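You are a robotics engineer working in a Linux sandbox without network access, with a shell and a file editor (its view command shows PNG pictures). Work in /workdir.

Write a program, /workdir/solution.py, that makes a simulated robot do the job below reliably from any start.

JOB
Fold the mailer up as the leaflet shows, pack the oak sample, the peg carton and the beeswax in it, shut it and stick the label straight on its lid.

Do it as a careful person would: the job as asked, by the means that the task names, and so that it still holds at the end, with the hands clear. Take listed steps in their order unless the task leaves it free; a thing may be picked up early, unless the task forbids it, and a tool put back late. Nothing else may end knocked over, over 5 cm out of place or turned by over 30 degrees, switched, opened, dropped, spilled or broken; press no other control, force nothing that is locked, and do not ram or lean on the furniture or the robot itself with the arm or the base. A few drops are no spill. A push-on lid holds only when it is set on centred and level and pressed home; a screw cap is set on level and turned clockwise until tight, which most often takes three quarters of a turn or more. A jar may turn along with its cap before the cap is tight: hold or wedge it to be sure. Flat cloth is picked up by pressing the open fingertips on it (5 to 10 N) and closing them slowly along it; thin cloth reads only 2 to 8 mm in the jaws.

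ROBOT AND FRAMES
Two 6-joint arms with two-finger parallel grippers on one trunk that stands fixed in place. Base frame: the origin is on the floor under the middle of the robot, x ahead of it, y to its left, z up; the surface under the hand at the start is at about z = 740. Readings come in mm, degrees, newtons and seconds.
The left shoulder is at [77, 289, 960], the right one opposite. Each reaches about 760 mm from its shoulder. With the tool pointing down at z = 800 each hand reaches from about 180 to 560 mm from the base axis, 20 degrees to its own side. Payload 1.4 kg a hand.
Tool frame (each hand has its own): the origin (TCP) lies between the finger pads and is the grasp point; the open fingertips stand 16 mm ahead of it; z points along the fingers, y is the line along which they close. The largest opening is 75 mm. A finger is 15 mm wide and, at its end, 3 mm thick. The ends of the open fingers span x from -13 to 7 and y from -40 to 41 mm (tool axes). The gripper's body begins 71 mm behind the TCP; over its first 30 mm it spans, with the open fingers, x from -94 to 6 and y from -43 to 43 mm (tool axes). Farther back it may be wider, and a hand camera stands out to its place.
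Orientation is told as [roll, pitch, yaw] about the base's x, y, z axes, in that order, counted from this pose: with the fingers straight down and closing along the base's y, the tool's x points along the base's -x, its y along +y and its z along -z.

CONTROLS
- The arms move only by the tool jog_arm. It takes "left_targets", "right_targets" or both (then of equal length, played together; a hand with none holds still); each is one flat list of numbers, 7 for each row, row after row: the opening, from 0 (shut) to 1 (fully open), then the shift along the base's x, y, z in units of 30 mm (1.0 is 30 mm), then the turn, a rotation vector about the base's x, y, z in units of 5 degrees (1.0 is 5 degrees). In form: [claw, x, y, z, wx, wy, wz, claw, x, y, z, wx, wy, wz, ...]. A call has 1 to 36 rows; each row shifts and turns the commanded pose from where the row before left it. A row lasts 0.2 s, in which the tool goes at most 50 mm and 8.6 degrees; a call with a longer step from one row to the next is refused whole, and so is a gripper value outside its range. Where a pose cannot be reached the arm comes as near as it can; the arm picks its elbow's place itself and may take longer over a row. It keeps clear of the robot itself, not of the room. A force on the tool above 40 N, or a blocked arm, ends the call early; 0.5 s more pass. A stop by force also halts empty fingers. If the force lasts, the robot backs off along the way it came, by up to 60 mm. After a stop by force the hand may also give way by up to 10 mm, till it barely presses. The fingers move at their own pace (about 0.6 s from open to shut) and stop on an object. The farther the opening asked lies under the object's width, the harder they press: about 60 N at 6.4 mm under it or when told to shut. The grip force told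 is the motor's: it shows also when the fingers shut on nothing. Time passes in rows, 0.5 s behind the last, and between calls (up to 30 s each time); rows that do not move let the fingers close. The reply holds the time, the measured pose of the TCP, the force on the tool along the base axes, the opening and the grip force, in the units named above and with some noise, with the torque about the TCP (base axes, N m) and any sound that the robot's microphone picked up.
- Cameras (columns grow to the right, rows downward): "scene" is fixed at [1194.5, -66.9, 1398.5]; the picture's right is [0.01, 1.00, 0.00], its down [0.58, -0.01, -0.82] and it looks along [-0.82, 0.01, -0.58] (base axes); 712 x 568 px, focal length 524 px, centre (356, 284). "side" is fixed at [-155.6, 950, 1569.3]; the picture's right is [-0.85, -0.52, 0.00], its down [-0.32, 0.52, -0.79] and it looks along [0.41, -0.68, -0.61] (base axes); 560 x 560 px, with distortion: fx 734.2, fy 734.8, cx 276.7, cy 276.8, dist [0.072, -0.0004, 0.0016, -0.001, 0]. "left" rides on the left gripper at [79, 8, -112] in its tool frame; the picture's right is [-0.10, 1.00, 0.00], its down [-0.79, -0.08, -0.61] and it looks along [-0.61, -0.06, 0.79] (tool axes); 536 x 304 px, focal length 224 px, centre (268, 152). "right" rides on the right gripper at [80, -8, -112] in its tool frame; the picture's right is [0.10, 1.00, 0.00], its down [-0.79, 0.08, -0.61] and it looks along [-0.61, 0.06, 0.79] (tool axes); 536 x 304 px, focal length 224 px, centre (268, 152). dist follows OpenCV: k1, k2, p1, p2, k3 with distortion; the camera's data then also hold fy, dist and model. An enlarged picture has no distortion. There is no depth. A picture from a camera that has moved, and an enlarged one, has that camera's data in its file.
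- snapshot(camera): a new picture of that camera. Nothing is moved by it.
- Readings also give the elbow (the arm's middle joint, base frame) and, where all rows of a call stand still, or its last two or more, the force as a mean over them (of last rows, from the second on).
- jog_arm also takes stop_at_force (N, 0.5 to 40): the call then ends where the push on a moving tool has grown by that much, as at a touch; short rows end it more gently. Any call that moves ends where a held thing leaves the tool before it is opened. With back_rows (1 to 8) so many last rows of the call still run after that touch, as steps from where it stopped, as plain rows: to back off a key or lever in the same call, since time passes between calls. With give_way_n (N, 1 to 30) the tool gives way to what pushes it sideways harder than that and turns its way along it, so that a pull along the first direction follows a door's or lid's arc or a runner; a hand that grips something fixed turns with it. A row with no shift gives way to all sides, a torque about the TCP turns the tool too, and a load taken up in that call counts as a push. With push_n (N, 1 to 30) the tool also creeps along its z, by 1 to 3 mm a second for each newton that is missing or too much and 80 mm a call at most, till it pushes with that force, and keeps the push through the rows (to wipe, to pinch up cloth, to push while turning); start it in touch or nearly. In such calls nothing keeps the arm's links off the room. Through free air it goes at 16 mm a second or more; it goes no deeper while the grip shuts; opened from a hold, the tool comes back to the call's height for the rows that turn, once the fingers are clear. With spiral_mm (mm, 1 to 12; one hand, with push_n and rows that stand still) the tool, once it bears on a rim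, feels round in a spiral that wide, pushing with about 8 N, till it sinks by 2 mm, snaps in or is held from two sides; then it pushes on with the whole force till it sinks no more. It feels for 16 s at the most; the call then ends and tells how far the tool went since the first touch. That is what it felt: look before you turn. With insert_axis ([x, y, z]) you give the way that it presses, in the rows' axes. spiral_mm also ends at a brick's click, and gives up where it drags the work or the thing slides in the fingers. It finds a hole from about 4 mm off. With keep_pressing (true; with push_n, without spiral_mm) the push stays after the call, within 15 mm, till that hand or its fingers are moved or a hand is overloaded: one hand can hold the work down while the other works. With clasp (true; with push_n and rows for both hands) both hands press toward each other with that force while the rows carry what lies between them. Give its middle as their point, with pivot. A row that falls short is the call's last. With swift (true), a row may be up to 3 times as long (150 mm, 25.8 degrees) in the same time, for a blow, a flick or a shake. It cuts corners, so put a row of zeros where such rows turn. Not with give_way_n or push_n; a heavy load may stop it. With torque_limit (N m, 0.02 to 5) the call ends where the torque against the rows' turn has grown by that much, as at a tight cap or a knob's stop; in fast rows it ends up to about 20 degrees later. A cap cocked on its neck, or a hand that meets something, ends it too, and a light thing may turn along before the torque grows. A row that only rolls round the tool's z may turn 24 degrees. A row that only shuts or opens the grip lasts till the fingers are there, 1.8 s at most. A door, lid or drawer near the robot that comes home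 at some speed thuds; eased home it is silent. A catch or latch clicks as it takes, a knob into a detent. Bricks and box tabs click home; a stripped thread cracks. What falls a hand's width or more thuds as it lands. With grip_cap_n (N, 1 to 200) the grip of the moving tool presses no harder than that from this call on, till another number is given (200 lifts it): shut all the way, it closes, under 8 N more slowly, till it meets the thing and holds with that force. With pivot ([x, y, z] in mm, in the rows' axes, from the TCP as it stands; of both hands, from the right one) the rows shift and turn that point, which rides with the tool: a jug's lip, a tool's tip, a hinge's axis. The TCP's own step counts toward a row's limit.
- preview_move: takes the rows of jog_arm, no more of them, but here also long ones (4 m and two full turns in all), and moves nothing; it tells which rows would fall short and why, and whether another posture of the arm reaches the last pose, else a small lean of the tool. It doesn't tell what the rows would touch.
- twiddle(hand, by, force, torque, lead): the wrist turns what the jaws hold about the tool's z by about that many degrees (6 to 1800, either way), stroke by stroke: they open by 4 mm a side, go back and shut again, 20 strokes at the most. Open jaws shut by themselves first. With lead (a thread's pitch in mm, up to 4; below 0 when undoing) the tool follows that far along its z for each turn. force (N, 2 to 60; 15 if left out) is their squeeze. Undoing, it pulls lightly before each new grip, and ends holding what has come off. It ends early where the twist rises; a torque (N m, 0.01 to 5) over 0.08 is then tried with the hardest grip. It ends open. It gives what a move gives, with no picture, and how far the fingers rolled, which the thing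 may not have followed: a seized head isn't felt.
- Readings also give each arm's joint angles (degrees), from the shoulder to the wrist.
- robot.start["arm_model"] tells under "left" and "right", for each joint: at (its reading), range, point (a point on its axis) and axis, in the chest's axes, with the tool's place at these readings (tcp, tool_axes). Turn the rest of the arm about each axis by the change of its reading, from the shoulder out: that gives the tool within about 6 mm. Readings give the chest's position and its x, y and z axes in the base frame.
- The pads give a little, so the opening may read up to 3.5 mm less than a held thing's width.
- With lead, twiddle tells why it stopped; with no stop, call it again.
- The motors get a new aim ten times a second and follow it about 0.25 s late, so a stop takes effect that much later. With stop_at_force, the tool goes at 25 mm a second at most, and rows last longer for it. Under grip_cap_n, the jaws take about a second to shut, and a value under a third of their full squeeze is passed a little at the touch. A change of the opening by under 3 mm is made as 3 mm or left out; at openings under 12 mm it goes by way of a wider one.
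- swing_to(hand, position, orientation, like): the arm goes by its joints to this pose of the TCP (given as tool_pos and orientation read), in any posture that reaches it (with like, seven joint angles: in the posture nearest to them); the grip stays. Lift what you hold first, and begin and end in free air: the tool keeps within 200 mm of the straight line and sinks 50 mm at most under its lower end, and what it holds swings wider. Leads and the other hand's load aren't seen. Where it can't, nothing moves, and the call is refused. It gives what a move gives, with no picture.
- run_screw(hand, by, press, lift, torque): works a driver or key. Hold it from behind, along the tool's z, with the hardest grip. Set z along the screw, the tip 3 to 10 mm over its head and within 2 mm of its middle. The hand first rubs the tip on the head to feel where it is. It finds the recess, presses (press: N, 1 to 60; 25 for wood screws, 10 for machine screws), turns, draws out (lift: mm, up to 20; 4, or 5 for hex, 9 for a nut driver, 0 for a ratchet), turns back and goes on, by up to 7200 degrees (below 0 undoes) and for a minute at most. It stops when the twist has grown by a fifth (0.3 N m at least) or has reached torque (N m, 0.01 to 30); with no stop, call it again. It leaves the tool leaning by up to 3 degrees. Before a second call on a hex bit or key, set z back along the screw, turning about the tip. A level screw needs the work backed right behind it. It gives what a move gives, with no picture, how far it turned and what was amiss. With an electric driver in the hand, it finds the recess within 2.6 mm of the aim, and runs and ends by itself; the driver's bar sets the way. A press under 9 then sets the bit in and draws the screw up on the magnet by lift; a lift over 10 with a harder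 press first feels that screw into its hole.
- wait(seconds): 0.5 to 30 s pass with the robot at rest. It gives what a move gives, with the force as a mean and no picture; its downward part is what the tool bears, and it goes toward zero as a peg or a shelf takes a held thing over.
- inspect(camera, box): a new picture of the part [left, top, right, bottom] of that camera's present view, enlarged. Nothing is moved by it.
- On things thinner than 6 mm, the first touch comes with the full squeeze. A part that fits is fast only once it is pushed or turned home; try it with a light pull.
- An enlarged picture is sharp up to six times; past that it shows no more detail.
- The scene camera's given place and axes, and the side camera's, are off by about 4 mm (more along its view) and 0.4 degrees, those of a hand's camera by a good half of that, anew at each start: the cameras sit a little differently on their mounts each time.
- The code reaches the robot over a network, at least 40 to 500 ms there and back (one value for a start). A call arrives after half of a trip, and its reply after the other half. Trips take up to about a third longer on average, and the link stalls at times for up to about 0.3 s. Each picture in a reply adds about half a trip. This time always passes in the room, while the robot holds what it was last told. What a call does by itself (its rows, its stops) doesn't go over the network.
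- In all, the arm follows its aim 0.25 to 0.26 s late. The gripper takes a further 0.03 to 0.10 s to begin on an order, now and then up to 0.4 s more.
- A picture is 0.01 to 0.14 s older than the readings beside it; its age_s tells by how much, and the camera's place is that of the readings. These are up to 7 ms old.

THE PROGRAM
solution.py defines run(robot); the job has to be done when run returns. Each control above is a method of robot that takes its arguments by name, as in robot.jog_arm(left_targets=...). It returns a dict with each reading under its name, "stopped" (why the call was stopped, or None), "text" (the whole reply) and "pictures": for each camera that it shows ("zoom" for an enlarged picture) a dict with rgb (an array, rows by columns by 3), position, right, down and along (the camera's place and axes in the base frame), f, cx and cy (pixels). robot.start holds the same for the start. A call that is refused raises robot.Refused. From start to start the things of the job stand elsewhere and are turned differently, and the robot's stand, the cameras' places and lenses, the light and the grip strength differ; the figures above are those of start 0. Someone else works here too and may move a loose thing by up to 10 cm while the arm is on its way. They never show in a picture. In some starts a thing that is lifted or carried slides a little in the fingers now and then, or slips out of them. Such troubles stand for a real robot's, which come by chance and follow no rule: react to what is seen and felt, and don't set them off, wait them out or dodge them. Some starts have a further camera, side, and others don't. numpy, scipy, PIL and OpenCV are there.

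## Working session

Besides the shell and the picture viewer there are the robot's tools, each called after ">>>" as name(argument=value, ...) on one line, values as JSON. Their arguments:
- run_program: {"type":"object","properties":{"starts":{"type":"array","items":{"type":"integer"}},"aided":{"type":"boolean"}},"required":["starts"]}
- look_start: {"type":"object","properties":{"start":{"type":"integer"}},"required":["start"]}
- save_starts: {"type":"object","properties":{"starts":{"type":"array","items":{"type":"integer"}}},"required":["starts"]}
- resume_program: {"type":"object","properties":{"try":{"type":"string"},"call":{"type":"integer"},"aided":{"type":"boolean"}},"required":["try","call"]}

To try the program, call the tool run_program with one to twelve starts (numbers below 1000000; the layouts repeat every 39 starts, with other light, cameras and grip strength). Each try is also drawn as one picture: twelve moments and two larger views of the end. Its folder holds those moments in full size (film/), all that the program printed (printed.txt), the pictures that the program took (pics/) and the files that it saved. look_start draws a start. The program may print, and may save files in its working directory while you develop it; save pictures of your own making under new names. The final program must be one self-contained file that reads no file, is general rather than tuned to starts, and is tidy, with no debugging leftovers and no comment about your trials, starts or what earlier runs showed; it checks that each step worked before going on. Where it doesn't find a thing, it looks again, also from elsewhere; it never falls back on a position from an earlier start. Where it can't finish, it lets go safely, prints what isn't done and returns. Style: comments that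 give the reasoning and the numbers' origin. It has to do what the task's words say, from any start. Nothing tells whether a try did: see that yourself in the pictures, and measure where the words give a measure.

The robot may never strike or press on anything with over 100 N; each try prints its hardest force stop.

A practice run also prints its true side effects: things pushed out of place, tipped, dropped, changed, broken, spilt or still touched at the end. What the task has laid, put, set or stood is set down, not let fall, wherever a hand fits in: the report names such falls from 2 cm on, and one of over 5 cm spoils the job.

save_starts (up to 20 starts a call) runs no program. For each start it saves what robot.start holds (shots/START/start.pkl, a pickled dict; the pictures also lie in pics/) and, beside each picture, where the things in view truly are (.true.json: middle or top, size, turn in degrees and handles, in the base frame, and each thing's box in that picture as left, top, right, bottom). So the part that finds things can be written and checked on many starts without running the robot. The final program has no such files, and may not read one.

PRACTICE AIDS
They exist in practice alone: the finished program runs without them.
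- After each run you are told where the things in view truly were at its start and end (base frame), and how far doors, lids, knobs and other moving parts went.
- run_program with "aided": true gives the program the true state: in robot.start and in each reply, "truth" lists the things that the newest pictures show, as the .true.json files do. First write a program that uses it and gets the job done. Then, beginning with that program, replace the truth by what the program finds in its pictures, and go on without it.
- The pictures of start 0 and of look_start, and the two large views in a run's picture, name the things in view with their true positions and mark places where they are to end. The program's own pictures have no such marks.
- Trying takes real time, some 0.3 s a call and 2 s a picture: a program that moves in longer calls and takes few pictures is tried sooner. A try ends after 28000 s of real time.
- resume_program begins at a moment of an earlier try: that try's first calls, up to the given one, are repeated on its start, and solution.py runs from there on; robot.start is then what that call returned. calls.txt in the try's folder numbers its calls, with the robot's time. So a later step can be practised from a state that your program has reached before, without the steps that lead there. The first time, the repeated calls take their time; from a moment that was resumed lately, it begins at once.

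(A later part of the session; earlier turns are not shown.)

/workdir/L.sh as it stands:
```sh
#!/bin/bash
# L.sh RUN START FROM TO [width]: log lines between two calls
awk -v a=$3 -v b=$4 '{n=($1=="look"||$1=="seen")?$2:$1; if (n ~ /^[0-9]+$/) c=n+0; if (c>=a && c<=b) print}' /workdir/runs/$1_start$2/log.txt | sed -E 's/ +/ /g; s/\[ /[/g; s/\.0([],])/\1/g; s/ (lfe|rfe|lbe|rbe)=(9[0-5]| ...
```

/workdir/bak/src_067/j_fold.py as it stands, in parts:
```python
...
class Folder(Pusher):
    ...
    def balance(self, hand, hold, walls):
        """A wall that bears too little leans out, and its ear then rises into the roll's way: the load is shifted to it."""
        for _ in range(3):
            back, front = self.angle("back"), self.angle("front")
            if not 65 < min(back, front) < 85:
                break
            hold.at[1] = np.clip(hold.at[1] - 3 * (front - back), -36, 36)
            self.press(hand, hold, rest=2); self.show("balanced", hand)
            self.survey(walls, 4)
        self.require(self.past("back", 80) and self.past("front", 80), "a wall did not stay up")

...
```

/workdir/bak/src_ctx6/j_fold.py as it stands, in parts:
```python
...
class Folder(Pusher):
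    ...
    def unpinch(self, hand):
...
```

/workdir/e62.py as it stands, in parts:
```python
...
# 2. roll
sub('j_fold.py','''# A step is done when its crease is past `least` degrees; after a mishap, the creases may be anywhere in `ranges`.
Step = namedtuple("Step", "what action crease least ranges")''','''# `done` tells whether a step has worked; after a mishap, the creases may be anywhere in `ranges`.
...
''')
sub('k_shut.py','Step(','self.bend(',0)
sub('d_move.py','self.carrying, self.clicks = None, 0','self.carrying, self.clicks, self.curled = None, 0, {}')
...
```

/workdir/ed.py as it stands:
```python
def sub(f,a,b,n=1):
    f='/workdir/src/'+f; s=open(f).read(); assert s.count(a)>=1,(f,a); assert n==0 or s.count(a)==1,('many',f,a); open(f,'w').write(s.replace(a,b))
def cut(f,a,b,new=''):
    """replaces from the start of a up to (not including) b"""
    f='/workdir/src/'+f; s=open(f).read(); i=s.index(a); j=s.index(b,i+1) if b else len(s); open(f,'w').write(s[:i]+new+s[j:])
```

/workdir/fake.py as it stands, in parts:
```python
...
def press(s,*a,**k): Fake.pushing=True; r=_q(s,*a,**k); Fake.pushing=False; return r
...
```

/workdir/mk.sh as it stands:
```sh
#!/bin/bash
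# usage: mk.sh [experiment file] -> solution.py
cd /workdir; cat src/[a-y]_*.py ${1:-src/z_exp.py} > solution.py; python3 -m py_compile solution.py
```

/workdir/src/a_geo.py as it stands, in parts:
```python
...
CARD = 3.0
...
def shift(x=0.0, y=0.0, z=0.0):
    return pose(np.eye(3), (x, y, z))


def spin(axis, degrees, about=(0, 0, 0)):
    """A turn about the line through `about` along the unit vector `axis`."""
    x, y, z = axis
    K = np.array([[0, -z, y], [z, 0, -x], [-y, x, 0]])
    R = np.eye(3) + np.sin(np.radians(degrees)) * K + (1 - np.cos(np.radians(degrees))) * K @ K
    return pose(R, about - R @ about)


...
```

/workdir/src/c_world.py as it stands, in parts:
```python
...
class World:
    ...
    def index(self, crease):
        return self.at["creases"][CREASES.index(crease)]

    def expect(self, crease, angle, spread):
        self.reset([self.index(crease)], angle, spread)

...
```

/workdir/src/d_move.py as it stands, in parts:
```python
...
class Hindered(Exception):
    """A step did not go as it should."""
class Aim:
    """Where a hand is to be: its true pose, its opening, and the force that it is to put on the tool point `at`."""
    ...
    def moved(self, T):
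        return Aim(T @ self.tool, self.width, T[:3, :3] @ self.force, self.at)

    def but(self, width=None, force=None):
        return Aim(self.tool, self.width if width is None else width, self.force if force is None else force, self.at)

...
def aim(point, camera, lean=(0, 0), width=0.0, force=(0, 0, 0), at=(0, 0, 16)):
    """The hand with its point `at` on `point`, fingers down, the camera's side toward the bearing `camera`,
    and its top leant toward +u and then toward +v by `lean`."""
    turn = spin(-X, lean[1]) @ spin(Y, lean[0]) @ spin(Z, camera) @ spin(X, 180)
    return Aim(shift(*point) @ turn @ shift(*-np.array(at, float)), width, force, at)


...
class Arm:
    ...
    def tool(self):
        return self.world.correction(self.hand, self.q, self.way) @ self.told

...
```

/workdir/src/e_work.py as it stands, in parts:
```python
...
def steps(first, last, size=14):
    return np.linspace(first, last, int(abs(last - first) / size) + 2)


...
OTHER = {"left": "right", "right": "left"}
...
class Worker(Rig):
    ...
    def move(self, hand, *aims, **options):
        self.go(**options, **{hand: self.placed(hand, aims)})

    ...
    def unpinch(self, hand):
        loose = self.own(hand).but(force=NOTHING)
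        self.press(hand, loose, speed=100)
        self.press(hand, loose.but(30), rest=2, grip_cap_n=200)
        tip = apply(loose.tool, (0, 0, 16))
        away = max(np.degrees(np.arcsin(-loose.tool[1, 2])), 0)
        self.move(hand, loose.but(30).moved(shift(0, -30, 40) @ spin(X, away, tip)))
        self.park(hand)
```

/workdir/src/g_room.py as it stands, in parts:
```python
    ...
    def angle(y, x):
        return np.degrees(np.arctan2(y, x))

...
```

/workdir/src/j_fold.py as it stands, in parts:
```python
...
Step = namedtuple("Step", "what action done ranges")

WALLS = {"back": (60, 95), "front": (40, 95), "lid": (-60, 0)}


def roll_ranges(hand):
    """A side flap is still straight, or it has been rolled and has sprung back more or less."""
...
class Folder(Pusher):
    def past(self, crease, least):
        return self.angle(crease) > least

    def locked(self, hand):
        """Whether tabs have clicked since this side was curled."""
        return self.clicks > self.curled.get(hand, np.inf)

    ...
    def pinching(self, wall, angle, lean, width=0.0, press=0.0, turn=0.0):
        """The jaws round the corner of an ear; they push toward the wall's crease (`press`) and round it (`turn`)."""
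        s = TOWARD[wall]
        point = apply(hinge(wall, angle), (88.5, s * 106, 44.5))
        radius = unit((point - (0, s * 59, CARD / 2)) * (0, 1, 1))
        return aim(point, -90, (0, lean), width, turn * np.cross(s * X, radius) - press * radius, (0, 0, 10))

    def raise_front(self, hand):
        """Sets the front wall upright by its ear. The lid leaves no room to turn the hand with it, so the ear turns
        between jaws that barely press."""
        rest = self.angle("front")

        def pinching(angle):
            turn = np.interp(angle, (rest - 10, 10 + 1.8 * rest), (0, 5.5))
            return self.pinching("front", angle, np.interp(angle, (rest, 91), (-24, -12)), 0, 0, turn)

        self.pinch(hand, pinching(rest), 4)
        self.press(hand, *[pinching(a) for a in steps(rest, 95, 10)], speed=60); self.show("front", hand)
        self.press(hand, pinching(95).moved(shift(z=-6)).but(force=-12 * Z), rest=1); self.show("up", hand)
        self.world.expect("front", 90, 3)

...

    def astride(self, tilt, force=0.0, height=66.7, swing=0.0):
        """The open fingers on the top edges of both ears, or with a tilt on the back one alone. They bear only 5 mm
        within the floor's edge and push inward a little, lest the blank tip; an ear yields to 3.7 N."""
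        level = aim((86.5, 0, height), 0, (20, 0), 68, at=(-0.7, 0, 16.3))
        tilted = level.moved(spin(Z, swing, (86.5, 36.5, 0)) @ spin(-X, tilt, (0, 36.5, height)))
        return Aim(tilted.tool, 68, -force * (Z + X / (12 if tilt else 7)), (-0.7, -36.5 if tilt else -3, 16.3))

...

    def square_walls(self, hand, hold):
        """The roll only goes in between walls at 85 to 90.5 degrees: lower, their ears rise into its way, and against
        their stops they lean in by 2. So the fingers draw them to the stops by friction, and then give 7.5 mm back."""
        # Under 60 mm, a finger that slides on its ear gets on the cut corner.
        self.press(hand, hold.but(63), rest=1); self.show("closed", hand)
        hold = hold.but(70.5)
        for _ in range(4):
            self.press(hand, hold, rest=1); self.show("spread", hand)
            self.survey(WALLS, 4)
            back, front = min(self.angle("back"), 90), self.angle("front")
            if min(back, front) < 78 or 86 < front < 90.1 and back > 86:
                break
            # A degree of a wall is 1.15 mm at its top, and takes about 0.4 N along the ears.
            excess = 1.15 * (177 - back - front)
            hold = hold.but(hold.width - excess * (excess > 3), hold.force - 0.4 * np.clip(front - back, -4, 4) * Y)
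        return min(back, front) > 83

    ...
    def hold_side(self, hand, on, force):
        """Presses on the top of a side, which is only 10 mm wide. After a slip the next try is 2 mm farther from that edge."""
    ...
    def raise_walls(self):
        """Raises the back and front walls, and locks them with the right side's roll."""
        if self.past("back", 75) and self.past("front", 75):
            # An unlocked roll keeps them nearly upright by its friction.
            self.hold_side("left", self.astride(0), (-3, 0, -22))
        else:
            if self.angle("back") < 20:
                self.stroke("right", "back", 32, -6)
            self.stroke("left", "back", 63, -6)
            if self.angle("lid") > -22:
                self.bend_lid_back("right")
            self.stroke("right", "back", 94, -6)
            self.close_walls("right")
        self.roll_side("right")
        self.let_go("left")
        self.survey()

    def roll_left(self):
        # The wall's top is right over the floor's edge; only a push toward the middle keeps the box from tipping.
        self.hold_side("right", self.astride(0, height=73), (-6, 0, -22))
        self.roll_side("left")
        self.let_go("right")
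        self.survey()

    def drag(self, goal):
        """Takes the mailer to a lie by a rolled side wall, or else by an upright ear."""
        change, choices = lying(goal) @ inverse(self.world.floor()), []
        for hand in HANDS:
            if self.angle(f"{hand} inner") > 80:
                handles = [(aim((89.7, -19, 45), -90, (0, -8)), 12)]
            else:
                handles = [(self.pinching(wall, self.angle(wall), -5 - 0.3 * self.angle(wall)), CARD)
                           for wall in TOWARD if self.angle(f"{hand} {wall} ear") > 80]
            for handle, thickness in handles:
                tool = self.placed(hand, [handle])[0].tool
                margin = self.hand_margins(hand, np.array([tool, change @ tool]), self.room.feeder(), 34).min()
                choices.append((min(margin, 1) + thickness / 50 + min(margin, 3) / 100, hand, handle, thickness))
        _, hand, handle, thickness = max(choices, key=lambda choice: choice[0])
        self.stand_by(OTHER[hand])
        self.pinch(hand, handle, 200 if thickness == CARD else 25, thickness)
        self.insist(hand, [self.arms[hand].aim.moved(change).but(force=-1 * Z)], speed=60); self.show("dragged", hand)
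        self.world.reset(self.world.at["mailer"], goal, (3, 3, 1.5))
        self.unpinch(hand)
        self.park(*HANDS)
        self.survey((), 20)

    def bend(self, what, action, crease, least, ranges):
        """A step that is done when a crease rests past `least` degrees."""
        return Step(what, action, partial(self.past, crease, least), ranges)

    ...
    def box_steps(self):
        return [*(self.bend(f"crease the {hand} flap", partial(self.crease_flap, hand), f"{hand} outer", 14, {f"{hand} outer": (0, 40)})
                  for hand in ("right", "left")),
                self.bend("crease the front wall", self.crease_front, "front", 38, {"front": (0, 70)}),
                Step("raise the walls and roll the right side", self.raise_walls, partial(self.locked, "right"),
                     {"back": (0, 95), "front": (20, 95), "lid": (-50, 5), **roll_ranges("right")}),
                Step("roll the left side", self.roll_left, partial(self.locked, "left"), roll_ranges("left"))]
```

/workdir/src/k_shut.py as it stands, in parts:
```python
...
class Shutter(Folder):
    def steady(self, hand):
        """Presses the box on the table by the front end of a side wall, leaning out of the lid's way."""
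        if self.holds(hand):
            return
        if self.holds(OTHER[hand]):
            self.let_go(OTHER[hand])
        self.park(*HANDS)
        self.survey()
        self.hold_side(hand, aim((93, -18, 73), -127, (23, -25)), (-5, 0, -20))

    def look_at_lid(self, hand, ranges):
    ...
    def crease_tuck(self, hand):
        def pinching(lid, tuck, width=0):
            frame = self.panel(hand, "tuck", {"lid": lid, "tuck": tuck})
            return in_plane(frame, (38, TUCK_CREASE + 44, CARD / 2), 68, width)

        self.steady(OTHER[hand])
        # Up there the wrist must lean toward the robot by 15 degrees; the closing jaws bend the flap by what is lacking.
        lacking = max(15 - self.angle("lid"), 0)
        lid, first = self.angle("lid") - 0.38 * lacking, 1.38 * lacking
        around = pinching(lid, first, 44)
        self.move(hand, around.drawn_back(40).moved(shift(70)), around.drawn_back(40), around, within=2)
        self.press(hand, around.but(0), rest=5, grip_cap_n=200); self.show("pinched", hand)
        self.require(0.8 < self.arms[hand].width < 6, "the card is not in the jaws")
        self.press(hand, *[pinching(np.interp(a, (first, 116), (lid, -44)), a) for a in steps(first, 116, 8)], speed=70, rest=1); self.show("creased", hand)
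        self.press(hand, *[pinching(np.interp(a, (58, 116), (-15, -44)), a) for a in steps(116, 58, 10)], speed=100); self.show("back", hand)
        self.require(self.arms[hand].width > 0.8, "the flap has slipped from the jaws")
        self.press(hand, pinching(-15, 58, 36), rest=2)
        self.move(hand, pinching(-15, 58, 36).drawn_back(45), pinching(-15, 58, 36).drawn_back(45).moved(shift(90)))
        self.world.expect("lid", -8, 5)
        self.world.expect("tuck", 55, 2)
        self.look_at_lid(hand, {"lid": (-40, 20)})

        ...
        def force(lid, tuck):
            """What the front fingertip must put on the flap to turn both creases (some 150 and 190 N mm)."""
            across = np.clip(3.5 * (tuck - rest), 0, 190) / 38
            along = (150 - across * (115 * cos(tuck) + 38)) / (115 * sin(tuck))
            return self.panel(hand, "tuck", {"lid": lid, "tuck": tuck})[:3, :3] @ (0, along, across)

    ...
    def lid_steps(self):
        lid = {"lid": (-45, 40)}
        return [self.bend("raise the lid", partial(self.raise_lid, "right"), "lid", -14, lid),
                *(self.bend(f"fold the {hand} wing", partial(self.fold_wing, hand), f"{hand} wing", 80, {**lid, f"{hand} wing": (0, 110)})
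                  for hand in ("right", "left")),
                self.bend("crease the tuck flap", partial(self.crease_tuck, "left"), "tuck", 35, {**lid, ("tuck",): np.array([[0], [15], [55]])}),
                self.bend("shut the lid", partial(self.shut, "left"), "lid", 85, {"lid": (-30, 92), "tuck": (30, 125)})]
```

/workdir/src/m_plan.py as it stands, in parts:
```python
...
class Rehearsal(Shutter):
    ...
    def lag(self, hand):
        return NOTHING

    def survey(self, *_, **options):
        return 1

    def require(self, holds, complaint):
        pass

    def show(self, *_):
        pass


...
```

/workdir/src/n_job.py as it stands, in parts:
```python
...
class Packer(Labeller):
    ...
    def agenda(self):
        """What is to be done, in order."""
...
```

```bash
cd /workdir; ./L.sh 070 125 324 420 210 | awk '!(/look/ && p==$2) {print} {p=$2}' | head -60; cat t73.py
```

```text
329 t=472 pinched: r [87 109 50] err[-1 3 6] w2.0 g59 F[-1 0 -1] M=397,67,744,-95,1 row=18 low=18
330 t=475 back 32: r [91 -11 0] err[2 1 0] w2.0 g59 F[-3 4 2] M=397,65,741,-96,0 row=17 bw=32 low=18
 look 332 268/444 [393.9 65.6 -96. ] fr=50 ba=32 rfe=97 ro=19 lo=19 | M=397,65,741,-96,0 row=17 bw=32 low=18
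337 t=485 pinched: l [-88 78 61] err[0 1 -1] w2.0 g59 F[-1 0 0] M=396,65,742,-96,0 row=17 low=18 bw=32
343 t=496 back 63: l [-89 19 -1] err[0 1 -1] w2.0 g59 F[1 4 4] M=397,65,742,-96,0 low=18 bw=63
 look 345 190/310 [393.4 64.6 -95.5] fr=50 ba=63 rfe=97 ro=19 lo=19 | M=397,65,742,-96,0 low=18 bw=63
347 t=503 bent: r [67 182 65] err[-1 4 1] w0.0 g41 F[0 0 5] l [-89 21 -1] err[0 2 -1] w2.0 g59 F[1 5 4] M=399,63,741,-94,0 low=18 li=-64 bw=63
 look 351 230/390 [394.9 61.7 -93.8] fr=50 ba=63 li=-33 rfe=97 ro=19 lo=19 | M=398,63,741,-94,0 low=18 bw=63 row=17
356 t=517 pinched: r [88 41 62] err[0 -1 -1] w2.0 g59 F[-3 3 0] M=398,62,742,-94,0 low=18 row=17 bw=63
362 t=529 back 94: r [89 28 -2] err[0 -1 -2] w2.0 g59 F[-2 5 8] M=398,62,743,-94,1 row=17 bw=92 low=18
 look 364 147/305 [392.5 58.4 -94.4] fr=49 ba=92 li=-33 rfe=96 ro=19 lo=19 | M=398,62,743,-94,1 row=17 bw=92 low=18
368 t=535 landed: l [-85 38 67] err[1 1 1] w67.7 g0 F[-2 -2 19] M=396,61,741,-95,0 row=17 low=18
372 t=542 alone: l [-85 38 67] err[1 1 1] w67.7 g0 F[-1 -2 18] M=396,61,741,-95,0 low=18 bw=92 li=-32
 look 374 264/395 [392.6 60.7 -95. ] fr=47 ba=91 li=-29 rfe=96 ro=19 lo=19 | M=396,61,741,-95,0 low=18 bw=92 li=-32
378 t=551 pinched: r [88 -58 69] err[-1 2 4] w2.0 g59 F[5 -2 0] M=396,61,742,-95,0 low=18 row=17 fw=48
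379 t=553 front: r [88 -4 47] err[0 8 2] w2.7 g8 F[6 -9 5] M=397,60,741,-94,0 row=17 low=18 fw=92
380 t=555 up: r [89 -10 30] err[1 2 -8] w3.1 g6 F[-1 2 8] M=397,60,741,-94,0 row=17 low=18
381 t=557 both: l [-83 4 68] err[4 1 1] w67.7 g0 F[-2 -1 20] M=397,60,741,-94,0 row=17 low=18
385 t=564 alone: l [-81 5 67] err[5 2 1] w67.7 g0 F[-3 -4 18] M=397,60,742,-94,0 low=18 bw=92 li=-32
386 t=565 closed: l [-81 7 67] err[5 4 0] w62.6 g0 F[-1 -1 19] M=397,60,742,-94,0 low=18 bw=92 li=-32
387 t=566 spread: l [-81 5 68] err[5 2 1] w70.4 g0 F[-2 -5 20] M=397,60,742,-94,0 low=18 bw=91 li=-31
 look 389 267/389 [393.8 59.2 -94.5] fr=52 ba=90 li=-30 rfe=96 ro=19 lo=19 | M=397,60,742,-94,0 low=18 bw=91 li=-31
392 t=575 pinched: r [88 -55 60] err[0 -1 -5] w3.1 g2 F[3 -2 0] M=398,60,741,-94,0 low=18 row=17 fw=49
393 t=577 front: r [92 -5 42] err[4 7 -3] w3.1 g4 F[5 -7 2] M=402,57,741,-92,0 rfe=87 row=17 low=18 fw=89
394 t=578 up: r [93 -12 27] err[4 1 -12] w3.1 g5 F[0 2 9] M=402,57,741,-92,0 row=17 low=18 fw=85
395 t=580 both: l [-73 7 70] err[12 4 4] w67.0 g0 F[0 3 20] M=402,57,741,-92,0 rfe=87 row=17 lfe=106 low=18 fw=87
 397 ['stopped in row 2 (left hand): the force on the tool passed its limit at 40 N (the readings are from after the stop); the commanded pose is now the measured one', ('stops so far', '1, the hardest at 40 N'
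401 t=588 alone: l [-70 8 58] err[14 5 -9] w67.0 g0 F[0 1 19] M=387,62,741,-89,0 lfe=106 low=18 bw=41 fw=92 row=16
402 t=589 closed: l [-71 8 57] err[14 5 -10] w62.6 g0 F[1 2 18] M=387,62,741,-89,0 lfe=106 low=18 bw=41 fw=92 row=16
403 t=590 spread: l [-78 -21 52] err[7 -24 -15] w70.7 g0 F[0 1 18] M=365,74,741,-79,0 lfe=106 low=18 bw=41 fw=92 row=16
 look 405 17/386 [391.6 60.7 -94.6] fr=39 ba=68 li=-27 rfe=96 ro=19 lo=19 | M=365,74,741,-79,0 lfe=106 low=18 bw=41 fw=92 row=16
TROUBLE raise the walls and roll the right side the back wall has slipped
 look 413 210/458 [361.1 73.6 -79.1] fr=53 ba=62 li=-57 rfe=96 ro=17 lo=19 | M=364,74,742,-79,0 low=18 row=16
416 t=611 pinched: l [-88 42 62] err[0 0 -1] w2.0 g59 F[0 0 4] M=364,73,742,-79,0 low=18 bw=41 fw=54 li=-29
417 t=613 dragged: l [-48 96 62] err[-1 0 -1] w2.0 g59 F[-2 -3 1] M=397,57,742,-97,0 low=18 bw=42 fw=53 li=-29
import glob,re,sys
for d in sorted(glob.glob('runs/06[679]_*')+glob.glob('runs/07*_*')):
    L=open(d+'/log.txt').read().split('\n'); out=[]; M=''
    for i,l in enumerate(L):
        m=re.match(r'(\d+) t=\d+ (landed|front|up|both|alone|closed|spread): [lr] \[(.*?)\] err\[(.*?)\] w([\d.]+) g(\d+) F\[(.*?)\](.*)',l)
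        if m:
            e=','.join(m[4].split()); st=' '.join(x for x in m[8].split() if re.match(r'(fw|bw)=|l[fb]e=(9[5-9]|1\d\d|8[0-5])',x)) if m[2] in('up','spread') else ''
            if m[2]=='landed': M=m[8].split()[0][2:].replace(',741','').replace(',742','')[:-2]
            if m[2] in('landed','up','both','spread'): out.append(f"{m[2][0]}[{e}]"+(f"g{m[6]}" if m[2]=='up' else '')+(' '+st if st else ''))
        if out and (' level: r' in l or 'TROUBLE' in l):
            print(d[5:].replace('_start','/').ljust(8),M,' '.join(out)[:170],'OK' if 'level' in l else 'XXXXXX'); break
```

```bash
cd /workdir; python3 t73.py | cut -c1-200
```

```text
066/16   393,-81,-86 l[-2,-5,-3] u[0,0,-9]g4 fw=86 b[-3,0,-2] s[-5,1,-2] lbe=84 bw=81 fw=88 OK
066/20   390,-5,-87 l[-1,-2,-2] u[3,4,-4]g4 fw=92 b[-5,-2,-3] s[-7,-4,-2] fw=89 bw=90 OK
066/22   381,-9,-86 l[-1,0,0] u[3,9,0]g5 fw=91 b[-3,0,-2] s[-3,1,0] fw=90 bw=87 OK
066/23   393,48,-100 l[-1,-2,-2] u[2,3,2]g5 fw=92 b[0,-3,-2] s[0,-5,0] fw=89 bw=87 OK
066/24   371,-25,-81 l[-3,-2,-3] u[3,2,-1]g6 fw=92 b[-4,-1,-4] s[-4,-1,-2] bw=87 fw=90 OK
066/25   378,-23,-86 l[-3,-3,-2] u[2,1,2]g7 fw=92 b[-3,-3,-1] s[-3,-5,0] fw=89 bw=88 OK
066/26   369,51,-93 l[-1,-4,-2] u[2,3,5]g21 fw=92 b[-2,-4,-3] s[-3,-3,-2] bw=89 fw=89 OK
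066/28   385,-24,-88 l[-1,-4,-1] u[2,4,-4]g7 fw=92 b[0,-5,-2] s[-1,-4,-1] fw=89 bw=89 OK
066/29   352,-77,-90 l[-2,1,0] u[4,5,4]g4 fw=92 b[-3,0,0] s[-3,2,1] bw=88 fw=90 OK
066/30   375,88,-91 l[0,-1,-1] u[1,1,-2]g5 fw=91 b[0,-1,0] s[0,-1,1] fw=90 bw=87 OK
066/31   369,60,-88 l[1,1,1] u[2,1,2]g7 fw=92 b[1,1,1] s[0,2,2] fw=91 bw=87 OK
066/33   385,75,-101 l[-1,-1,-3] u[5,5,-4]g4 fw=91 b[0,-3,-3] s[-3,-1,-3] bw=89 fw=89 OK
067/105  368,42,-115 l[0,1,0] u[2,2,1]g22 fw=92 b[1,-5,0] s[0,-4,1] fw=85 bw=90 OK
067/110  387,68,-95 l[-1,1,0] u[3,-2,-7]g5 fw=89 b[0,0,1] s[0,5,1] bw=88 fw=91 OK
067/112  387,-4,-91 l[-3,-2,-2] u[2,5,3]g6 fw=91 b[-3,-2,-3] s[-3,-2,-2] fw=90 bw=88 OK
067/113  407,-7,-88 l[-1,-4,-2] u[4,5,2]g6 fw=92 b[1,-3,-3] s[1,-1,-1] bw=89 fw=89 OK
067/114  383,-1,-84 l[-2,-1,-1] u[1,1,0]g6 fw=92 b[-2,-1,-2] s[-3,-2,0] fw=89 bw=87 OK
067/115  387,16,-96 l[0,0,1] u[3,3,0]g4 fw=92 b[2,-1,1] s[1,1,1] bw=87 fw=90 OK
067/116  407,-20,-89 l[-4,-1,-3] u[0,4,-7]g4 fw=87 b[-3,-3,-2] s[-4,-2,-1] fw=86 bw=87 OK
067/83   370,102,-101 l[0,2,0] u[4,0,5]g23 fw=88 b[1,3,0] s[0,4,1] bw=88 fw=91 OK
067/86   394,59,-96 l[-1,1,0] u[3,1,0]g5 fw=92 b[2,-1,0] s[0,0,2] fw=90 bw=89 OK
067/90   362,-102,-93 l[-2,-3,-3] u[2,4,-3]g4 fw=78 b[-4,0,-1] s[-6,3,-1] lbe=85 lfe=83 bw=82 OK
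067/95   387,1,-85 l[-1,-1,0] u[3,6,1]g5 fw=92 b[0,1,-1] s[0,3,0] bw=88 fw=91 OK
067/96   368,-66,-90 l[-2,-1,-1] u[2,4,-1]g5 fw=92 b[-2,-1,0] s[-2,0,0] bw=89 fw=90 OK
069/55   383,-47,-93 l[1,-4,-3] u[1,-1,-1]g7 fw=92 b[3,-1,-1] s[3,-3,0] fw=89 bw=87 OK
069/69   380,91,-93 l[0,-1,-1] u[2,1,-1]g3 fw=87 b[3,-3,0] s[4,3,1] bw=88 fw=90 OK
069/79   394,57,-97 l[0,-2,-1] u[2,4,-2]g7 fw=92 b[4,-1,0] s[5,-1,0] fw=89 bw=88 OK
069/80   391,-25,-85 l[-1,-3,0] u[2,0,-4]g8 fw=92 b[-1,-2,0] s[0,-3,2] fw=88 bw=86 OK
069/82   367,-74,-89 l[2,-1,1] u[2,1,0]g6 fw=91 b[1,-1,2] s[2,0,3] lbe=95 fw=90 bw=88 OK
069/88   376,-76,-83 l[1,0,0] u[0,-5,5]g22 fw=92 b[1,2,1] s[1,0,3] fw=89 bw=86 s[2,-3,2] lbe=95 fw=88 bw=88 OK
069/89   364,21,-107 l[0,1,-1] u[3,1,2]g5 fw=91 b[1,-1,0] s[1,0,2] fw=90 bw=86 OK
069/92   400,49,-95 l[0,0,0] u[3,0,-2]g6 fw=92 b[3,-1,1] s[3,-2,3] fw=89 bw=87 s[1,-5,2] lbe=95 fw=88 bw=88 OK
069/93   372,-55,-86 l[-2,-3,-1] u[1,0,3]g16 fw=92 b[0,-3,-1] s[-1,-6,0] fw=88 bw=88 OK
069/95   384,2,-85 l[2,1,0] u[2,4,-3]g6 b[3,1,0] s[3,2,1] bw=90 u[3,3,-1]g6 fw=92 b[4,2,1] s[4,1,0] bw=92 u[3,2,-2]g6 lbe=95 fw=92 b[4,2,1] s[4,4,2] lbe=99 bw=87 fw=91 s[4,2,2] lbe=100 bw=8 OK
069/97   385,-33,-88 l[1,0,2] u[1,-2,-7]g6 fw=92 b[1,1,2] s[1,-1,3] fw=90 bw=88 OK
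070/117  344,-128,-88 l[0,-1,-1] u[3,4,-2]g6 fw=92 b[1,-2,0] s[0,-2,1] fw=89 bw=88 OK
070/118  389,61,-96 l[1,-1,-2] u[3,4,-12]g4 fw=84 b[7,6,-1] s[8,9,0] lbe=96 lfe=99 bw=82 fw=91 s[9,9,0] lbe=105 lfe=102 bw=82 fw=92 s[10,8,-1] lbe=106 lfe=103 bw=83 fw=91 s[11,7,0] lbe=108 l XXXXXX
070/119  385,-2,-84 l[1,0,0] u[1,1,-1]g8 fw=92 b[0,0,0] s[0,-2,1] fw=89 bw=87 OK
070/122  360,87,-104 l[1,0,1] u[2,3,1]g5 fw=91 b[3,-6,0] s[4,-4,1] fw=89 bw=89 s[3,-2,1] fw=90 bw=88 s[2,-3,1] fw=90 bw=88 s[3,-1,1] fw=90 bw=88 OK
070/123  365,-66,-96 l[-1,-3,-2] u[3,1,-7]g5 fw=92 b[3,-2,0] s[3,-5,1] fw=89 bw=89 OK
070/124  394,58,-98 l[-1,-4,-2] u[2,3,-1]g6 fw=92 b[2,-3,-1] s[1,-3,0] fw=88 bw=89 OK
070/125  396,61,-95 l[1,1,1] u[1,2,-8]g6 b[4,1,1] s[5,2,1] bw=91 u[4,1,-12]g5 lbe=95 fw=85 b[12,4,4] s[7,-24,-15] lfe=106 bw=41 fw=92 XXXXXX
070/126  402,40,-96 l[0,-1,-1] u[3,2,-2]g6 fw=92 b[4,-1,0] s[4,0,1] fw=90 bw=88 OK
070/127  372,-24,-89 l[2,0,0] u[0,2,3]g22 fw=92 b[4,3,2] s[5,4,3] bw=87 fw=90 OK
070/128  363,21,-104 l[0,-1,-1] u[1,3,-5]g6 fw=92 b[2,-3,-1] s[2,-3,1] fw=89 bw=88 OK
```

```bash
cd /workdir; ./L.sh 070 126 500 640 230 | awk '!(/look/ && p==$2) {print} {p=$2}' | sed -E 's/ (ba|fr|ro|rt|ri|lo|lt|row|rwt|riw|low|lwt|liw|bw|fw)=(8[89]|9[0-2])//g' | head -60; grep -h "steady" runs/06[679]_*/log.txt runs/070_*/log.txt | sed -E 's/ +/ /g; s/\[ /[/g' | awk '{print $4,$5,$6,$7,$8,$9,$10}' | awk '{c[$1" "$2]++} END {for (k in c) print k, c[k]}' | sort | tr '\n' ';'
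```

```text
 seen 501 beeswax 0.90 402+35j 2 err -0.9 -7.3 0.0 z=783 tilt=0
== pack the beeswax done at call 502 t=787
 look 505 155/499 [401.9 36. -95.7] li=-29 lfe=96 li=90 | M=404,39,741,-95,0 lwt=81 rwt=87 liw=98
510 t=799 steady: l [-92 -25 69] err[1 -7 -4] w0.0 g40 F[-4 1 22] M=404,39,741,-95,0 lwt=81 liw=98 rwt=87
512 t=807 raised: r [9 12 244] err[-1 -1 3] w0.0 g40 F[-3 3 1] M=404,39,741,-95,0 lwt=81 liw=98 li=15
 look 516 226/771 [404. 36.7 -95.7] li=6 lfe=96 li=90 | M=404,39,741,-95,0 lwt=81 liw=98 li=3
== raise the lid done at call 517 t=816
522 t=823 pinched: r [124 54 136] err[0 -3 -2] w2.2 g52 F[1 -2 -1] M=404,39,741,-95,0 lwt=81 liw=98 rwt=87
523 t=829 twisted: r [72 22 140] err[1 -1 0] w2.2 g52 F[4 -2 -1] M=404,39,741,-95,0 rlw=104 lwt=81 liw=98 rwt=87 li=-2
 look 529 253/776 [403.4 35.6 -95.9] rw=50 lfe=96 li=90 | M=404,39,741,-95,0 lwt=81 liw=98 li=-2 rlw=53
532 t=844 120: r [69 40 132] err[3 -5 -7] w42.8 g0 F[5 -7 2] M=404,39,741,-95,0 rlw=112 lwt=81 liw=98 rwt=87
533 t=846 170: r [54 56 128] err[9 -3 -11] w11.5 g2 F[3 -4 1] M=404,39,741,-95,0 rlw=165 lwt=81 liw=98 li=-2 rwt=87
534 t=848 flat: r [53 58 128] err[9 -4 -10] w6.1 g25 F[3 -4 0] M=404,38,742,-95,0 rlw=172 lwt=81 liw=98 li=-2 rwt=87
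535 t=850 let: r [96 47 139] err[-2 2 0] w49.7 g0 F[-1 2 -2] M=404,38,741,-95,0 lwt=81 rlw=93 liw=98 rwt=87 li=-5
 look 539 248/735 [403.6 35.9 -95.7] rw=94 lfe=96 li=90 | M=404,38,741,-95,0 lwt=81 liw=98 li=-5 rlw=93
== fold the right wing done at call 540 t=854
 look 545 134/417 [402.6 35. -95.4] rw=94 lfe=96 li=90 | M=404,38,741,-95,0 rwt=87 lwt=81 rlw=93 liw=98
548 t=870 steady: r [97 -25 68] err[4 -7 -5] w0.0 g40 F[5 1 21] M=404,38,741,-95,0 rwt=87 rlw=93 lwt=81
552 t=877 pinched: l [-125 63 139] err[-1 -1 1] w2.2 g52 F[0 -2 2] M=404,38,741,-95,0 rwt=87 rlw=93 lwt=81
553 t=882 twisted: l [-72 21 141] err[-1 -3 1] w2.2 g52 F[-2 0 1] M=404,38,741,-95,0 llw=105 rwt=87 lwt=81 rlw=93 liw=98
 look 559 302/771 [404.2 33.2 -94.7] rw=95 lfe=96 li=90 lw=54 | M=404,38,741,-95,0 rwt=87 rlw=93 li=-2 llw=53
564 t=900 120: l [-66 43 133] err[-1 -3 -7] w43.2 g1 F[-3 5 0] M=404,39,741,-95,0 llw=118 rwt=87 rlw=93 lwt=81 li=-2 liw=98
565 t=902 170: l [-52 59 132] err[-7 0 -7] w13.3 g1 F[-2 -6 0] M=404,39,741,-95,0 llw=164 rwt=87 li=-4 rlw=93 lwt=81
566 t=904 flat: l [-52 61 132] err[-7 -2 -6] w6.8 g52 F[-2 1 1] M=404,39,742,-95,0 llw=172 rwt=87 li=-3 rlw=93 lwt=81
567 t=906 let: l [-99 50 139] err[-1 3 0] w50.0 g0 F[0 -2 0] M=404,39,741,-95,0 rwt=87 llw=94 rlw=93 lwt=81 li=-4
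 look 571 291/753 [403.9 33.4 -94.5] li=-2 rw=95 lfe=96 li=90 lw=93 | M=404,39,741,-95,0 rwt=87 rlw=93 li=-4 llw=94
== fold the left wing done at call 572 t=910
576 t=917 pinched: l [-38 70 225] err[0 -2 -1] w2.2 g52 F[-3 -4 0] M=406,38,742,-95,0 tf=20 llw=94 li=-7 rwt=87 rlw=93
577 t=921 creased: l [-36 111 194] err[2 9 28] w2.2 g52 F[0 0 4] M=469,32,749,-95,8 tf=84 llw=94 lwt=81 rlw=93 liw=98
578 t=923 back: l [-39 69 215] err[-1 3 2] w2.2 g52 F[0 0 0] M=462,34,742,-95,0 tf=32 llw=94 li=10 rlw=93 lwt=81 rwt=87
 look 583 47/814 [404.4 33.9 -94.7] li=-41 tu=55 rw=95 lfe=96 li=90 lw=93 | M=462,34,741,-95,0 rwt=87 llw=94 lwt=81
TROUBLE crease the tuck flap the mailer has been moved
 look 591 128/373 [461.1 30.3 -95.5] li=8 tu=55 rw=95 lfe=96 li=90 lw=94 | M=462,34,741,-95,0 lwt=81 rwt=87 rlw=93 llw=94 liw=98
== crease the tuck flap done at call 592 t=944
598 t=956 pinched: l [-83 1 64] err[6 20 19] w9.0 g29 F[2 3 10] M=472,27,765,-94,23 liw=99 lwt=82 llw=85 bw=87 li=20
601 t=961 dragged: l [-55 -60 55] err[10 52 25] w9.0 g27 F[3 2 11] M=424,3,760,-89,16 liw=99 lwt=82 llw=84 bw=87 li=20
 look 608 124/375 [387. 6.1 -89.3] li=8 tu=55 rw=95 lfe=96 li=90 lw=94 | M=388,9,741,-89,0 rwt=87 lwt=82 rlw=93 llw=84 liw=98
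 look 611 119/362 [387. 6. -89.4] li=8 tu=55 rw=95 lfe=96 li=90 lw=94 | M=388,9,741,-89,0 rwt=87 lwt=82 rlw=93 llw=84 liw=98
615 t=982 steady: r [93 -22 69] err[0 -4 -4] w0.0 g38 F[5 0 21] M=388,9,741,-89,0 rwt=87 rlw=93 lwt=82 llw=84 li=4
620 t=993 lid 42: l [-21 -49 133] err[-2 -19 -6] w50.8 g2 F[-1 -8 2] M=388,9,741,-89,0 rlw=93 rwt=87 li=56 llw=88 lwt=82
623 t=998 folded: l [-32 -11 123] err[-22 -9 -16] w39.6 g1 F[-6 -5 2] M=407,8,741,-101,0 rwt=87 rlw=93 li=66 llw=89 lwt=82
626 t=1001 folded: l [-26 -17 116] err[-16 2 -9] w39.2 g1 F[1 1 0] M=407,8,741,-101,0 rwt=87 rlw=93 li=73 llw=89 lwt=82
629 t=1006 folded: l [-24 -26 98] err[-12 8 0] w39.2 g0 F[-1 -1 4] M=407,8,741,-101,0 rwt=87 rlw=93 li=82 lwt=82 llw=89
630 t=1009 opened: l [-40 -39 89] err[-15 -23 -16] w74.9 g0 F[-3 -4 1] M=407,8,741,-101,0 rwt=87 rlw=93 li=79 llw=89
631 t=1011 down: l [-47 -56 48] err[-22 -32 -24] w74.9 g0 F[0 1 4] M=407,8,741,-101,0 rwt=87 rlw=93 li=86 llw=89
632 t=1012 home: l [-73 -86 26] err[-48 -62 -46] w74.9 g0 F[1 0 3] M=407,8,741,-101,0 rwt=87 rlw=93 li=79
633 t=1015 off: l [-52 -46 87] err[-27 -22 -17] w74.9 g0 F[-2 -3 -2] M=407,8,741,-101,0 rwt=87 rlw=93 li=44 llw=89
 look 636 52/544 [392.5 6.6 -88.6] li=43 tu=90 rw=95 lfe=96 li=90 lw=94 | M=411,8,741,-103,0 rwt=87 rlw=93 li=41 tf=47
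NOT DONE shut the lid
l [-90 1;l [-91 1;l [-92 3;l [-93 6;l [-94 7;l [-95 15;l [-96 4;l [-97 2;r [116 1;r [138 1;r [82 2;r [83 14;r [84 5;r [85 5;r [86 1;r [87 1;r [91 3;r [92 5;r [93 9;r [94 10;r [95 7;r [96 3;r [97 2;r [98 1;
```

```bash
cd /workdir; cp -r src bak/src_070b; cat > /tmp/e1.py <<'EOF'
from ed import *
sub('j_fold.py', '''WALLS = {"back": (60, 95), "front": (40, 95), "lid": (-60, 0)}


def roll_ranges''', '''def wall_ranges(back, front):
    """The walls may be anywhere from these angles on; the lid is still straight, or it has been bent back."""
    return {("back", "lid"): np.array([(angle, lid) for angle in steps(back, 95, 3) for lid in (0, -32)]), "front": (front, 95)}


WALLS = wall_ranges(35, 40)


def roll_ranges''')
sub('j_fold.py', '''        self.press(hand, pinching(95).moved(shift(z=-6)).but(force=-12 * Z), rest=1); self.show("up", hand)
''', '''        self.press(hand, pinching(95), rest=3, grip_cap_n=200)
        self.press(hand, pinching(95).but(force=4 * Y - 12 * Z), rest=1); self.show("up", hand)
''')
cut('j_fold.py', '    def astride(self, tilt', '    def square_walls', '''    def astride(self, tilt, force=0.0, height=66.7, swing=0.0, share=0.0):
        """The open fingers on the top edges of both ears, or with a tilt on the back one alone; the front one bears a
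        `share` of the force. They bear only 5 mm within the floor's edge and push inward a little, lest the blank tip;
        an ear yields to 3.7 N."""
        level = aim((86.5, 0, height), 0, (20, 0), 68, at=(-0.7, 0, 16.3))
        tilted = level.moved(spin(Z, swing, (86.5, 36.5, 0)) @ spin(-X, tilt, (0, 36.5, height)))
        return Aim(tilted.tool, 68, -force * (Z + X / 11.5), (-0.7, 73 * share - 36.5, 16.3))

    def close_walls(self, hand):
        """The other hand takes over the back wall, and then the front wall too, so that this one is free for the roll."""
        other, down = OTHER[hand], self.astride(9)
        self.move(other, down.moved(shift(20, -10, 50)), down.moved(shift(z=8)), within=1.5)
        self.press(other, down, self.astride(9, 16), speed=40, rest=1); self.show("landed", other)
        self.unpinch(hand); self.show("alone", other)
        self.survey(WALLS, 4)
        # The fingertip may slip off either side of the ear's edge.
        for swing in (0, 3, -3):
            self.require(self.angle("back") > 80, "the back wall has slipped")
            self.press(other, self.astride(9, 16, swing=swing), speed=30)
            self.raise_front(hand)
            path = [self.astride(0, 16 + 13 * share, swing=swing, share=share) for share in np.linspace(0, 0.46, 4)]
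            self.press(other, *path, speed=30, rest=1); self.show("both", other)
            self.unpinch(hand); self.show("alone", other)
            if self.square_walls(other, path[-1]):
                return
        raise Hindered("the front wall did not stay up")

''')
sub('j_fold.py', '''        for _ in range(4):
            self.press(hand, hold, rest=1); self.show("spread", hand)
''', '''        for _ in range(4):
            # Where the ears have yielded to one side, so much less is pushed that way.
            aside = self.lag(hand)[0]
            hold = hold.but(force=hold.force - np.clip(0.25 * aside, -1.5, 1.5) * (abs(aside) > 3) * X)
            self.press(hand, hold, rest=1); self.show("spread", hand)
''')
sub('j_fold.py', 'self.hold_side("left", self.astride(0), (-3, 0, -22))', 'self.hold_side("left", self.astride(0, share=0.46), (-2, 0, -22))')
sub('j_fold.py', 'self.astride(0, height=73), (-6, 0, -22))', 'self.astride(0, height=73, share=0.46), (-6, 0, -22))')
sub('j_fold.py', '''{"back": (0, 95), "front": (20, 95), "lid": (-50, 5), **roll_ranges("right")}''', '''{**wall_ranges(0, 20), **roll_ranges("right")}''')
sub('j_fold.py', '''        """Takes the mailer to a lie by a rolled side wall, or else by an upright ear."""
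''', '''        """Takes the mailer to a lie by an upright ear or a rolled side wall; once the lid hangs over that, by the front wall."""
''')
sub('j_fold.py', '''            if self.angle(f"{hand} inner") > 80:
                handles''', '''            if self.locked("left") and self.past("lid", -18):
                handles = [(aim((45, -59, 55), 0, (15, -10)), CARD)]
            elif self.angle(f"{hand} inner") > 80:
                handles''')
# steady and the tuck flap
sub('k_shut.py', '''        self.hold_side(hand, aim((93, -18, 73), -127, (23, -25)), (-5, 0, -20))
''', '''        for _ in range(3):
            self.hold_side(hand, aim((93, -18, 73), -127, (23, -25)), (-5, 0, -20))
            # The fingertips reach only 7 mm past the wall's outer edge.
            if self.lag(hand)[0] + self.offsets[hand] < 2.7:
                break
            self.offsets[hand] -= 2
''')
sub('k_shut.py', '''        lacking = max(15 - self.angle("lid"), 0)
        lid, first = self.angle("lid") - 0.38 * lacking, 1.38 * lacking
''', '''        lacking = max(15 - self.angle("lid") - self.angle("tuck"), 0)
        lid, first = self.angle("lid") - 0.38 * lacking, self.angle("tuck") + 1.38 * lacking
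''')
sub('k_shut.py', '''self.show("creased", hand)
''', '''self.show("creased", hand)
        missed = np.linalg.norm(self.lag(hand))
''')
sub('k_shut.py', '''        self.world.expect("lid", -8, 5)
''', '''        self.require(missed < 18, "the box has given way")
        self.world.expect("lid", -8, 5)
''')
sub('k_shut.py', '''                self.bend("crease the tuck flap", partial(self.crease_tuck, "left"), "tuck", 35, {**lid, ("tuck",): np.array([[0], [15], [55]])}),
''', '''                Step("crease the tuck flap", partial(self.crease_tuck, "left"), None, {**lid, ("tuck",): np.array([[0], [15], [35], [55]])}),
''')
EOF
python3 /tmp/e1.py 2>&1 || (cp /tmp/e1.py ./e1_.py; python3 e1_.py; rm e1_.py); cat src/m_plan.py; grep -h " creased:" runs/06[679]_*/log.txt runs/070_*/log.txt | sed -E 's/ +/ /g; s/\[ /[/g' | grep -o "err\[[^]]*\]" | tr '\n' ' '
```

```text
# ---------------------------------------------------------------- choosing where to fold

class Rehearsal(Shutter):
    """Goes through the moves without the robot, with the mailer at the origin, and notes where hands and card get to."""

    def __init__(self, rig):
        self.world = World(rig.robot.start)
        self.arms = {hand: Arm(self.world, hand, rig.robot.start) for hand in HANDS}
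        for hand, arm in self.arms.items():
            arm.aim = self.placed(hand, [PARKED])[0]
        self.moments, self.card, self.aside = [], [], set()
        self.clicks, self.curled, self.offsets = 0, {}, dict.fromkeys(HANDS, 0)

    def play(self, paths, *_, **options):
        self.aside -= set(paths)
        for k in range(max(map(len, paths.values()))):
            ends = {hand: paths[hand][min(k, len(paths[hand]) - 1)] if hand in paths else arm.aim for hand, arm in self.arms.items()}
            count = int(max(np.abs(between(self.arms[hand].aim.tool, ends[hand].tool) / (30, 30, 30, 15, 15, 15)).max() for hand in paths)) + 1
            self.moments += [{hand: arm.aim.toward(ends[hand], (i + 1) / count) for hand, arm in self.arms.items() if hand not in self.aside}
                             for i in range(count)]
            for hand in paths:
                self.arms[hand].aim = ends[hand]
        self.card.append(card_points(self.world.frames()))
        self.clicks += 2

    def go(self, speed=None, within=None, **paths):
        self.play(paths)

    def insist(self, hand, path, *_, **options):
        self.play({hand: path})

    def route(self, hand, goal, height):
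        return [raised_to(self.arms[hand].aim.but(force=NOTHING), TABLE + height), goal]

    def stand_by(self, *hands):
        self.park(*hands)
        self.aside |= set(hands)

    def lag(self, hand):
        return NOTHING

    def survey(self, *_, **options):
        return 1

    def require(self, holds, complaint):
        pass

    def show(self, *_):
        pass


class Script:
    """What a rehearsal needs, wherever the mailer lies."""

    def __init__(self, rehearsal):
        def distinct(hands, moments):
            moments = [moment for moment in moments if all(hand in moment for hand in hands)]
            tools = np.array([[moment[hand].tool for hand in hands] for moment in moments])
            keep = thinned((tools[..., :3, :] * (60, 60, 60, 1)).reshape(len(tools), -1), 15)
            return [(tools[keep, k], np.array([moments[i][hand].width for i in keep])) for k, hand in enumerate(hands)]

        def underside(points):
            points = points[np.argsort(points[:, 2])]
            return points[thinned(points[:, :2], 10)]

        def swept(moments):
            return underside(np.vstack([hand_points(*distinct([hand], moments)[0])[0].reshape(-1, 3) for hand in HANDS]))

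        self.poses = {hand: distinct([hand], rehearsal.moments)[0] for hand in HANDS}
        pairs = distinct(HANDS, rehearsal.moments)
        lie = shift(390) @ spin(Z, -90)
        nearest = np.argsort(arms_apart(*[(lie @ tools, widths) for tools, widths in pairs]))[:40]
        self.pairs = [(tools[nearest], widths[nearest]) for tools, widths in pairs]
        self.hands = swept(rehearsal.moments)
        # The robot checks the commanded pose, which lies some 1.5 mm farther for each newton.
        self.commanded = swept([{hand: one.moved(shift(*1.5 * one.force)).but(OPEN) for hand, one in moment.items()}
                                for moment in rehearsal.moments])
        self.card = underside(np.vstack(rehearsal.card))

    def margins(self, world, room, x, y, yaw):
        lie = shift(x, y) @ spin(Z, yaw)
        hands, card = apply(lie, self.hands), apply(lie, self.card)
        tips = hands[hands[:, 2] < TABLE + 5]
        return np.r_[room.clearance(hands, room.feeder()).min() / 14, room.clearance(card, room.feeder()).min() / 12,
                     off_body(apply(lie, self.commanded)).min() / 16, -room.off_table(flat(tips)).max(initial=-99) / 12,
                     arms_apart(*[(lie @ tools, widths) for tools, widths in self.pairs]).min() / 25,
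                     np.concatenate([arm_margins(world, room, hand, lie @ self.poses[hand][0]).min(1) for hand in HANDS])]


def rehearse(rig):
    rehearsal, scripts = Rehearsal(rig), {}
    for part, moves in (("ears", rehearsal.ear_steps()), ("box", rehearsal.box_steps()), ("lid", rehearsal.lid_steps())):
        rehearsal.moments, rehearsal.card = [], []
        for step in moves:
            step.action()
        scripts[part] = Script(rehearsal)
    return scripts
err[4 1 5] err[0 0 6] err[1 2 4] err[0 -1 4] err[1 -2 6] err[2 0 6] err[3 2 5] err[-1 -1 5] err[-1 3 2] err[2 1 4] err[-1 1 5] err[2 0 5] err[2 1 8] err[0 0 7] err[2 0 3] err[1 0 6] err[0 1 2] err[-1 2 5] err[0 0 5] err[-1 3 4] err[2 1 5] err[1 -1 5] err[0 0 4] err[1 1 6] err[1 3 2] err[1 1 4] err[0 2 3] err[3 3 5] err[2 0 5] err[1 2 5] err[0 0 4] err[1 -1 2] err[0 0 5] err[1 2 5] err[0 0 4] err[2 9 28] err[-1 1 4] err[1 1 1] 
```

```bash
cd /workdir; cat > e1_.py <<'EOF'
from ed import *
sub('j_fold.py', 'aim((45, -59, 55), 0, (15, -10))', 'aim((45, -59, 44), 0, (15, -10))')
sub('e_work.py', '''        self.move(hand, loose.but(30).moved(shift(0, -30, 40) @ spin(X, away, tip)))
''', '''        out = np.array([0, -30, 40]) - (0, -30, 40) @ loose.tool[:3, 1] * loose.tool[:3, 1]
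        self.move(hand, loose.but(30).moved(shift(*out) @ spin(X, away, tip)))
''')
EOF
python3 e1_.py; rm e1_.py
cat > e66.py <<'EOF'
def stages(d):
    todo = d.agenda(); k = [n for n, _ in todo].index("crease the tuck flap")
    return todo[:k + 1] + [("redo tuck", todo[k][1])] + todo[k + 1:]
EOF
export OMP_NUM_THREADS=1; ./mk.sh && V=9 python3 fake.py 9 | cut -c1-160 | grep -E "TROUBLE|END|Err|FAIL"; ./mk.sh e66.py
```

```text
END 536 930.0 cpu 29 wall 28 MB 331 < 
```

>>> resume_program(try="070_start126", call=592, aided=true)

```text
start 126: the program ran to its end; ended at 1110 s after 92 calls; force stops 0; side effects: none; picture: runs/071_start126/film.png
truly, at the start (base frame, mm): mailer middle [403.0, 6.0, 741.0], turned -109.0 degrees; oak sample middle [360.0, 247.0, 748.0], turned 64.0 degrees; mailer inside top [407.0, 5.0, 743.0], turned -109.0 degrees; peg carton middle [572.0, 336.0, 748.0], turned 71.0 degrees; beeswax middle [589.0, 137.0, 748.0], turned -68.0 degrees; label middle [500.0, -325.0, 815.0], turned -85.0 degrees; mailer right front ear middle [279.0, -75.0, 741.0], turned to -0.0 degrees (shut 90.0, open 0.0); mailer right outer wall middle [362.0, -115.0, 741.0], turned to -0.0 degrees (shut 90.0, open 0.0); mailer front wall middle [315.0, 36.0, 741.0], turned to 0.0 degrees (shut 90.0, open 0.0); mailer right wall top middle [350.0, -151.0, 741.0], turned to 0.0 degrees (shut 90.0, open 0.0); mailer right inner wall middle [338.0, -186.0, 741.0], turned to 0.0 degrees (shut 90.0, open 0.0); mailer left front ear middle [353.0, 146.0, 741.0], turned to -0.0 degrees (shut 90.0, open 0.0); mailer right back ear middle [453.0, -134.0, 741.0], turned to 0.0 degrees (shut 90.0, open 0.0); mailer back wall middle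 [492.0, -24.0, 741.0], turned to -0.0 degrees (shut 90.0, open 0.0); mailer left outer wall middle [444.0, 127.0, 741.0], turned to -0.0 degrees (shut 90.0, open 0.0); mailer left wall top middle [456.0, 163.0, 741.0], turned to 0.0 degrees (shut 90.0, open 0.0)
truly, at the end (base frame, mm): mailer middle [378.0, 22.0, 741.0], turned -79.0 degrees; oak sample middle [379.0, 21.0, 751.0], turned -82.0 degrees; mailer inside top [382.0, 23.0, 743.0], turned -79.0 degrees; peg carton middle [373.0, 14.0, 767.0], turned -82.0 degrees; beeswax middle [362.0, 18.0, 783.0], turned -125.0 degrees; label middle [500.0, -325.0, 815.0], turned -85.0 degrees; mailer right wall top middle [395.0, -66.0, 810.0], turned to 91.1 degrees (shut 90.0, open 0.0); mailer left wall top middle [360.0, 111.0, 811.0], turned to 81.4 degrees (shut 90.0, open 0.0); mailer right lid wing middle [422.0, -51.0, 867.0], turned to 93.2 degrees (shut 90.0, open 0.0); mailer left lid wing middle [391.0, 107.0, 867.0], turned to 93.8 degrees (shut 90.0, open 0.0); mailer right outer wall middle [396.0, -70.0, 776.0], turned to 89.6 degrees (shut 90.0, open 0.0); mailer left outer wall middle [360.0, 114.0, 776.0], turned to 89.7 degrees (shut 90.0, open 0.0); mailer right front ear middle [363.0, -73.0, 775.0], turned to 89.6 degrees (shut 90.0, open 0.0); mailer right inner wall middle [395.0, -63.0, 776.0], turned to 88.3 degrees (shut 90.0, open 0.0); mailer left inner wall middle [361.0, 107.0, 778.0], turned to 97.9 degrees (shut 90.0, open 0.0); mailer left front ear middle [328.0, 104.0, 775.0], turned to 89.5 degrees (shut 90.0, open 0.0)
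truly, parts that move: mailer right front ear turns from 90 (shut) to 0 (open) degrees: -0 at the start, -0 to 172 on the way, 89.6 at the end; mailer right outer wall turns from 90 (shut) to 0 (open) degrees: -0 at the start, -2 to 90.4 on the way, 89.6 at the end; mailer front wall turns from 90 (shut) to 0 (open) degrees: 0 at the start, -0.9 to 92.3 on the way, 89.5 at the end; mailer right wall top turns from 90 (shut) to 0 (open) degrees: 0 at the start, -0.3 to 98.2 on the way, 91.1 at the end; mailer right inner wall turns from 90 (shut) to 0 (open) degrees: 0 at the start, -0.1 to 102.1 on the way, 88.3 at the end; mailer left front ear turns from 90 (shut) to 0 (open) degrees: -0 at the start, -0 to 172 on the way, 89.5 at the end; mailer right back ear turns from 90 (shut) to 0 (open) degrees: 0 at the start, 0 to 172 on the way, 89.5 at the end; mailer back wall turns from 90 (shut) to 0 (open) degrees: -0 at the start, -0.2 to 92.3 on the way, 90.7 at the end
```

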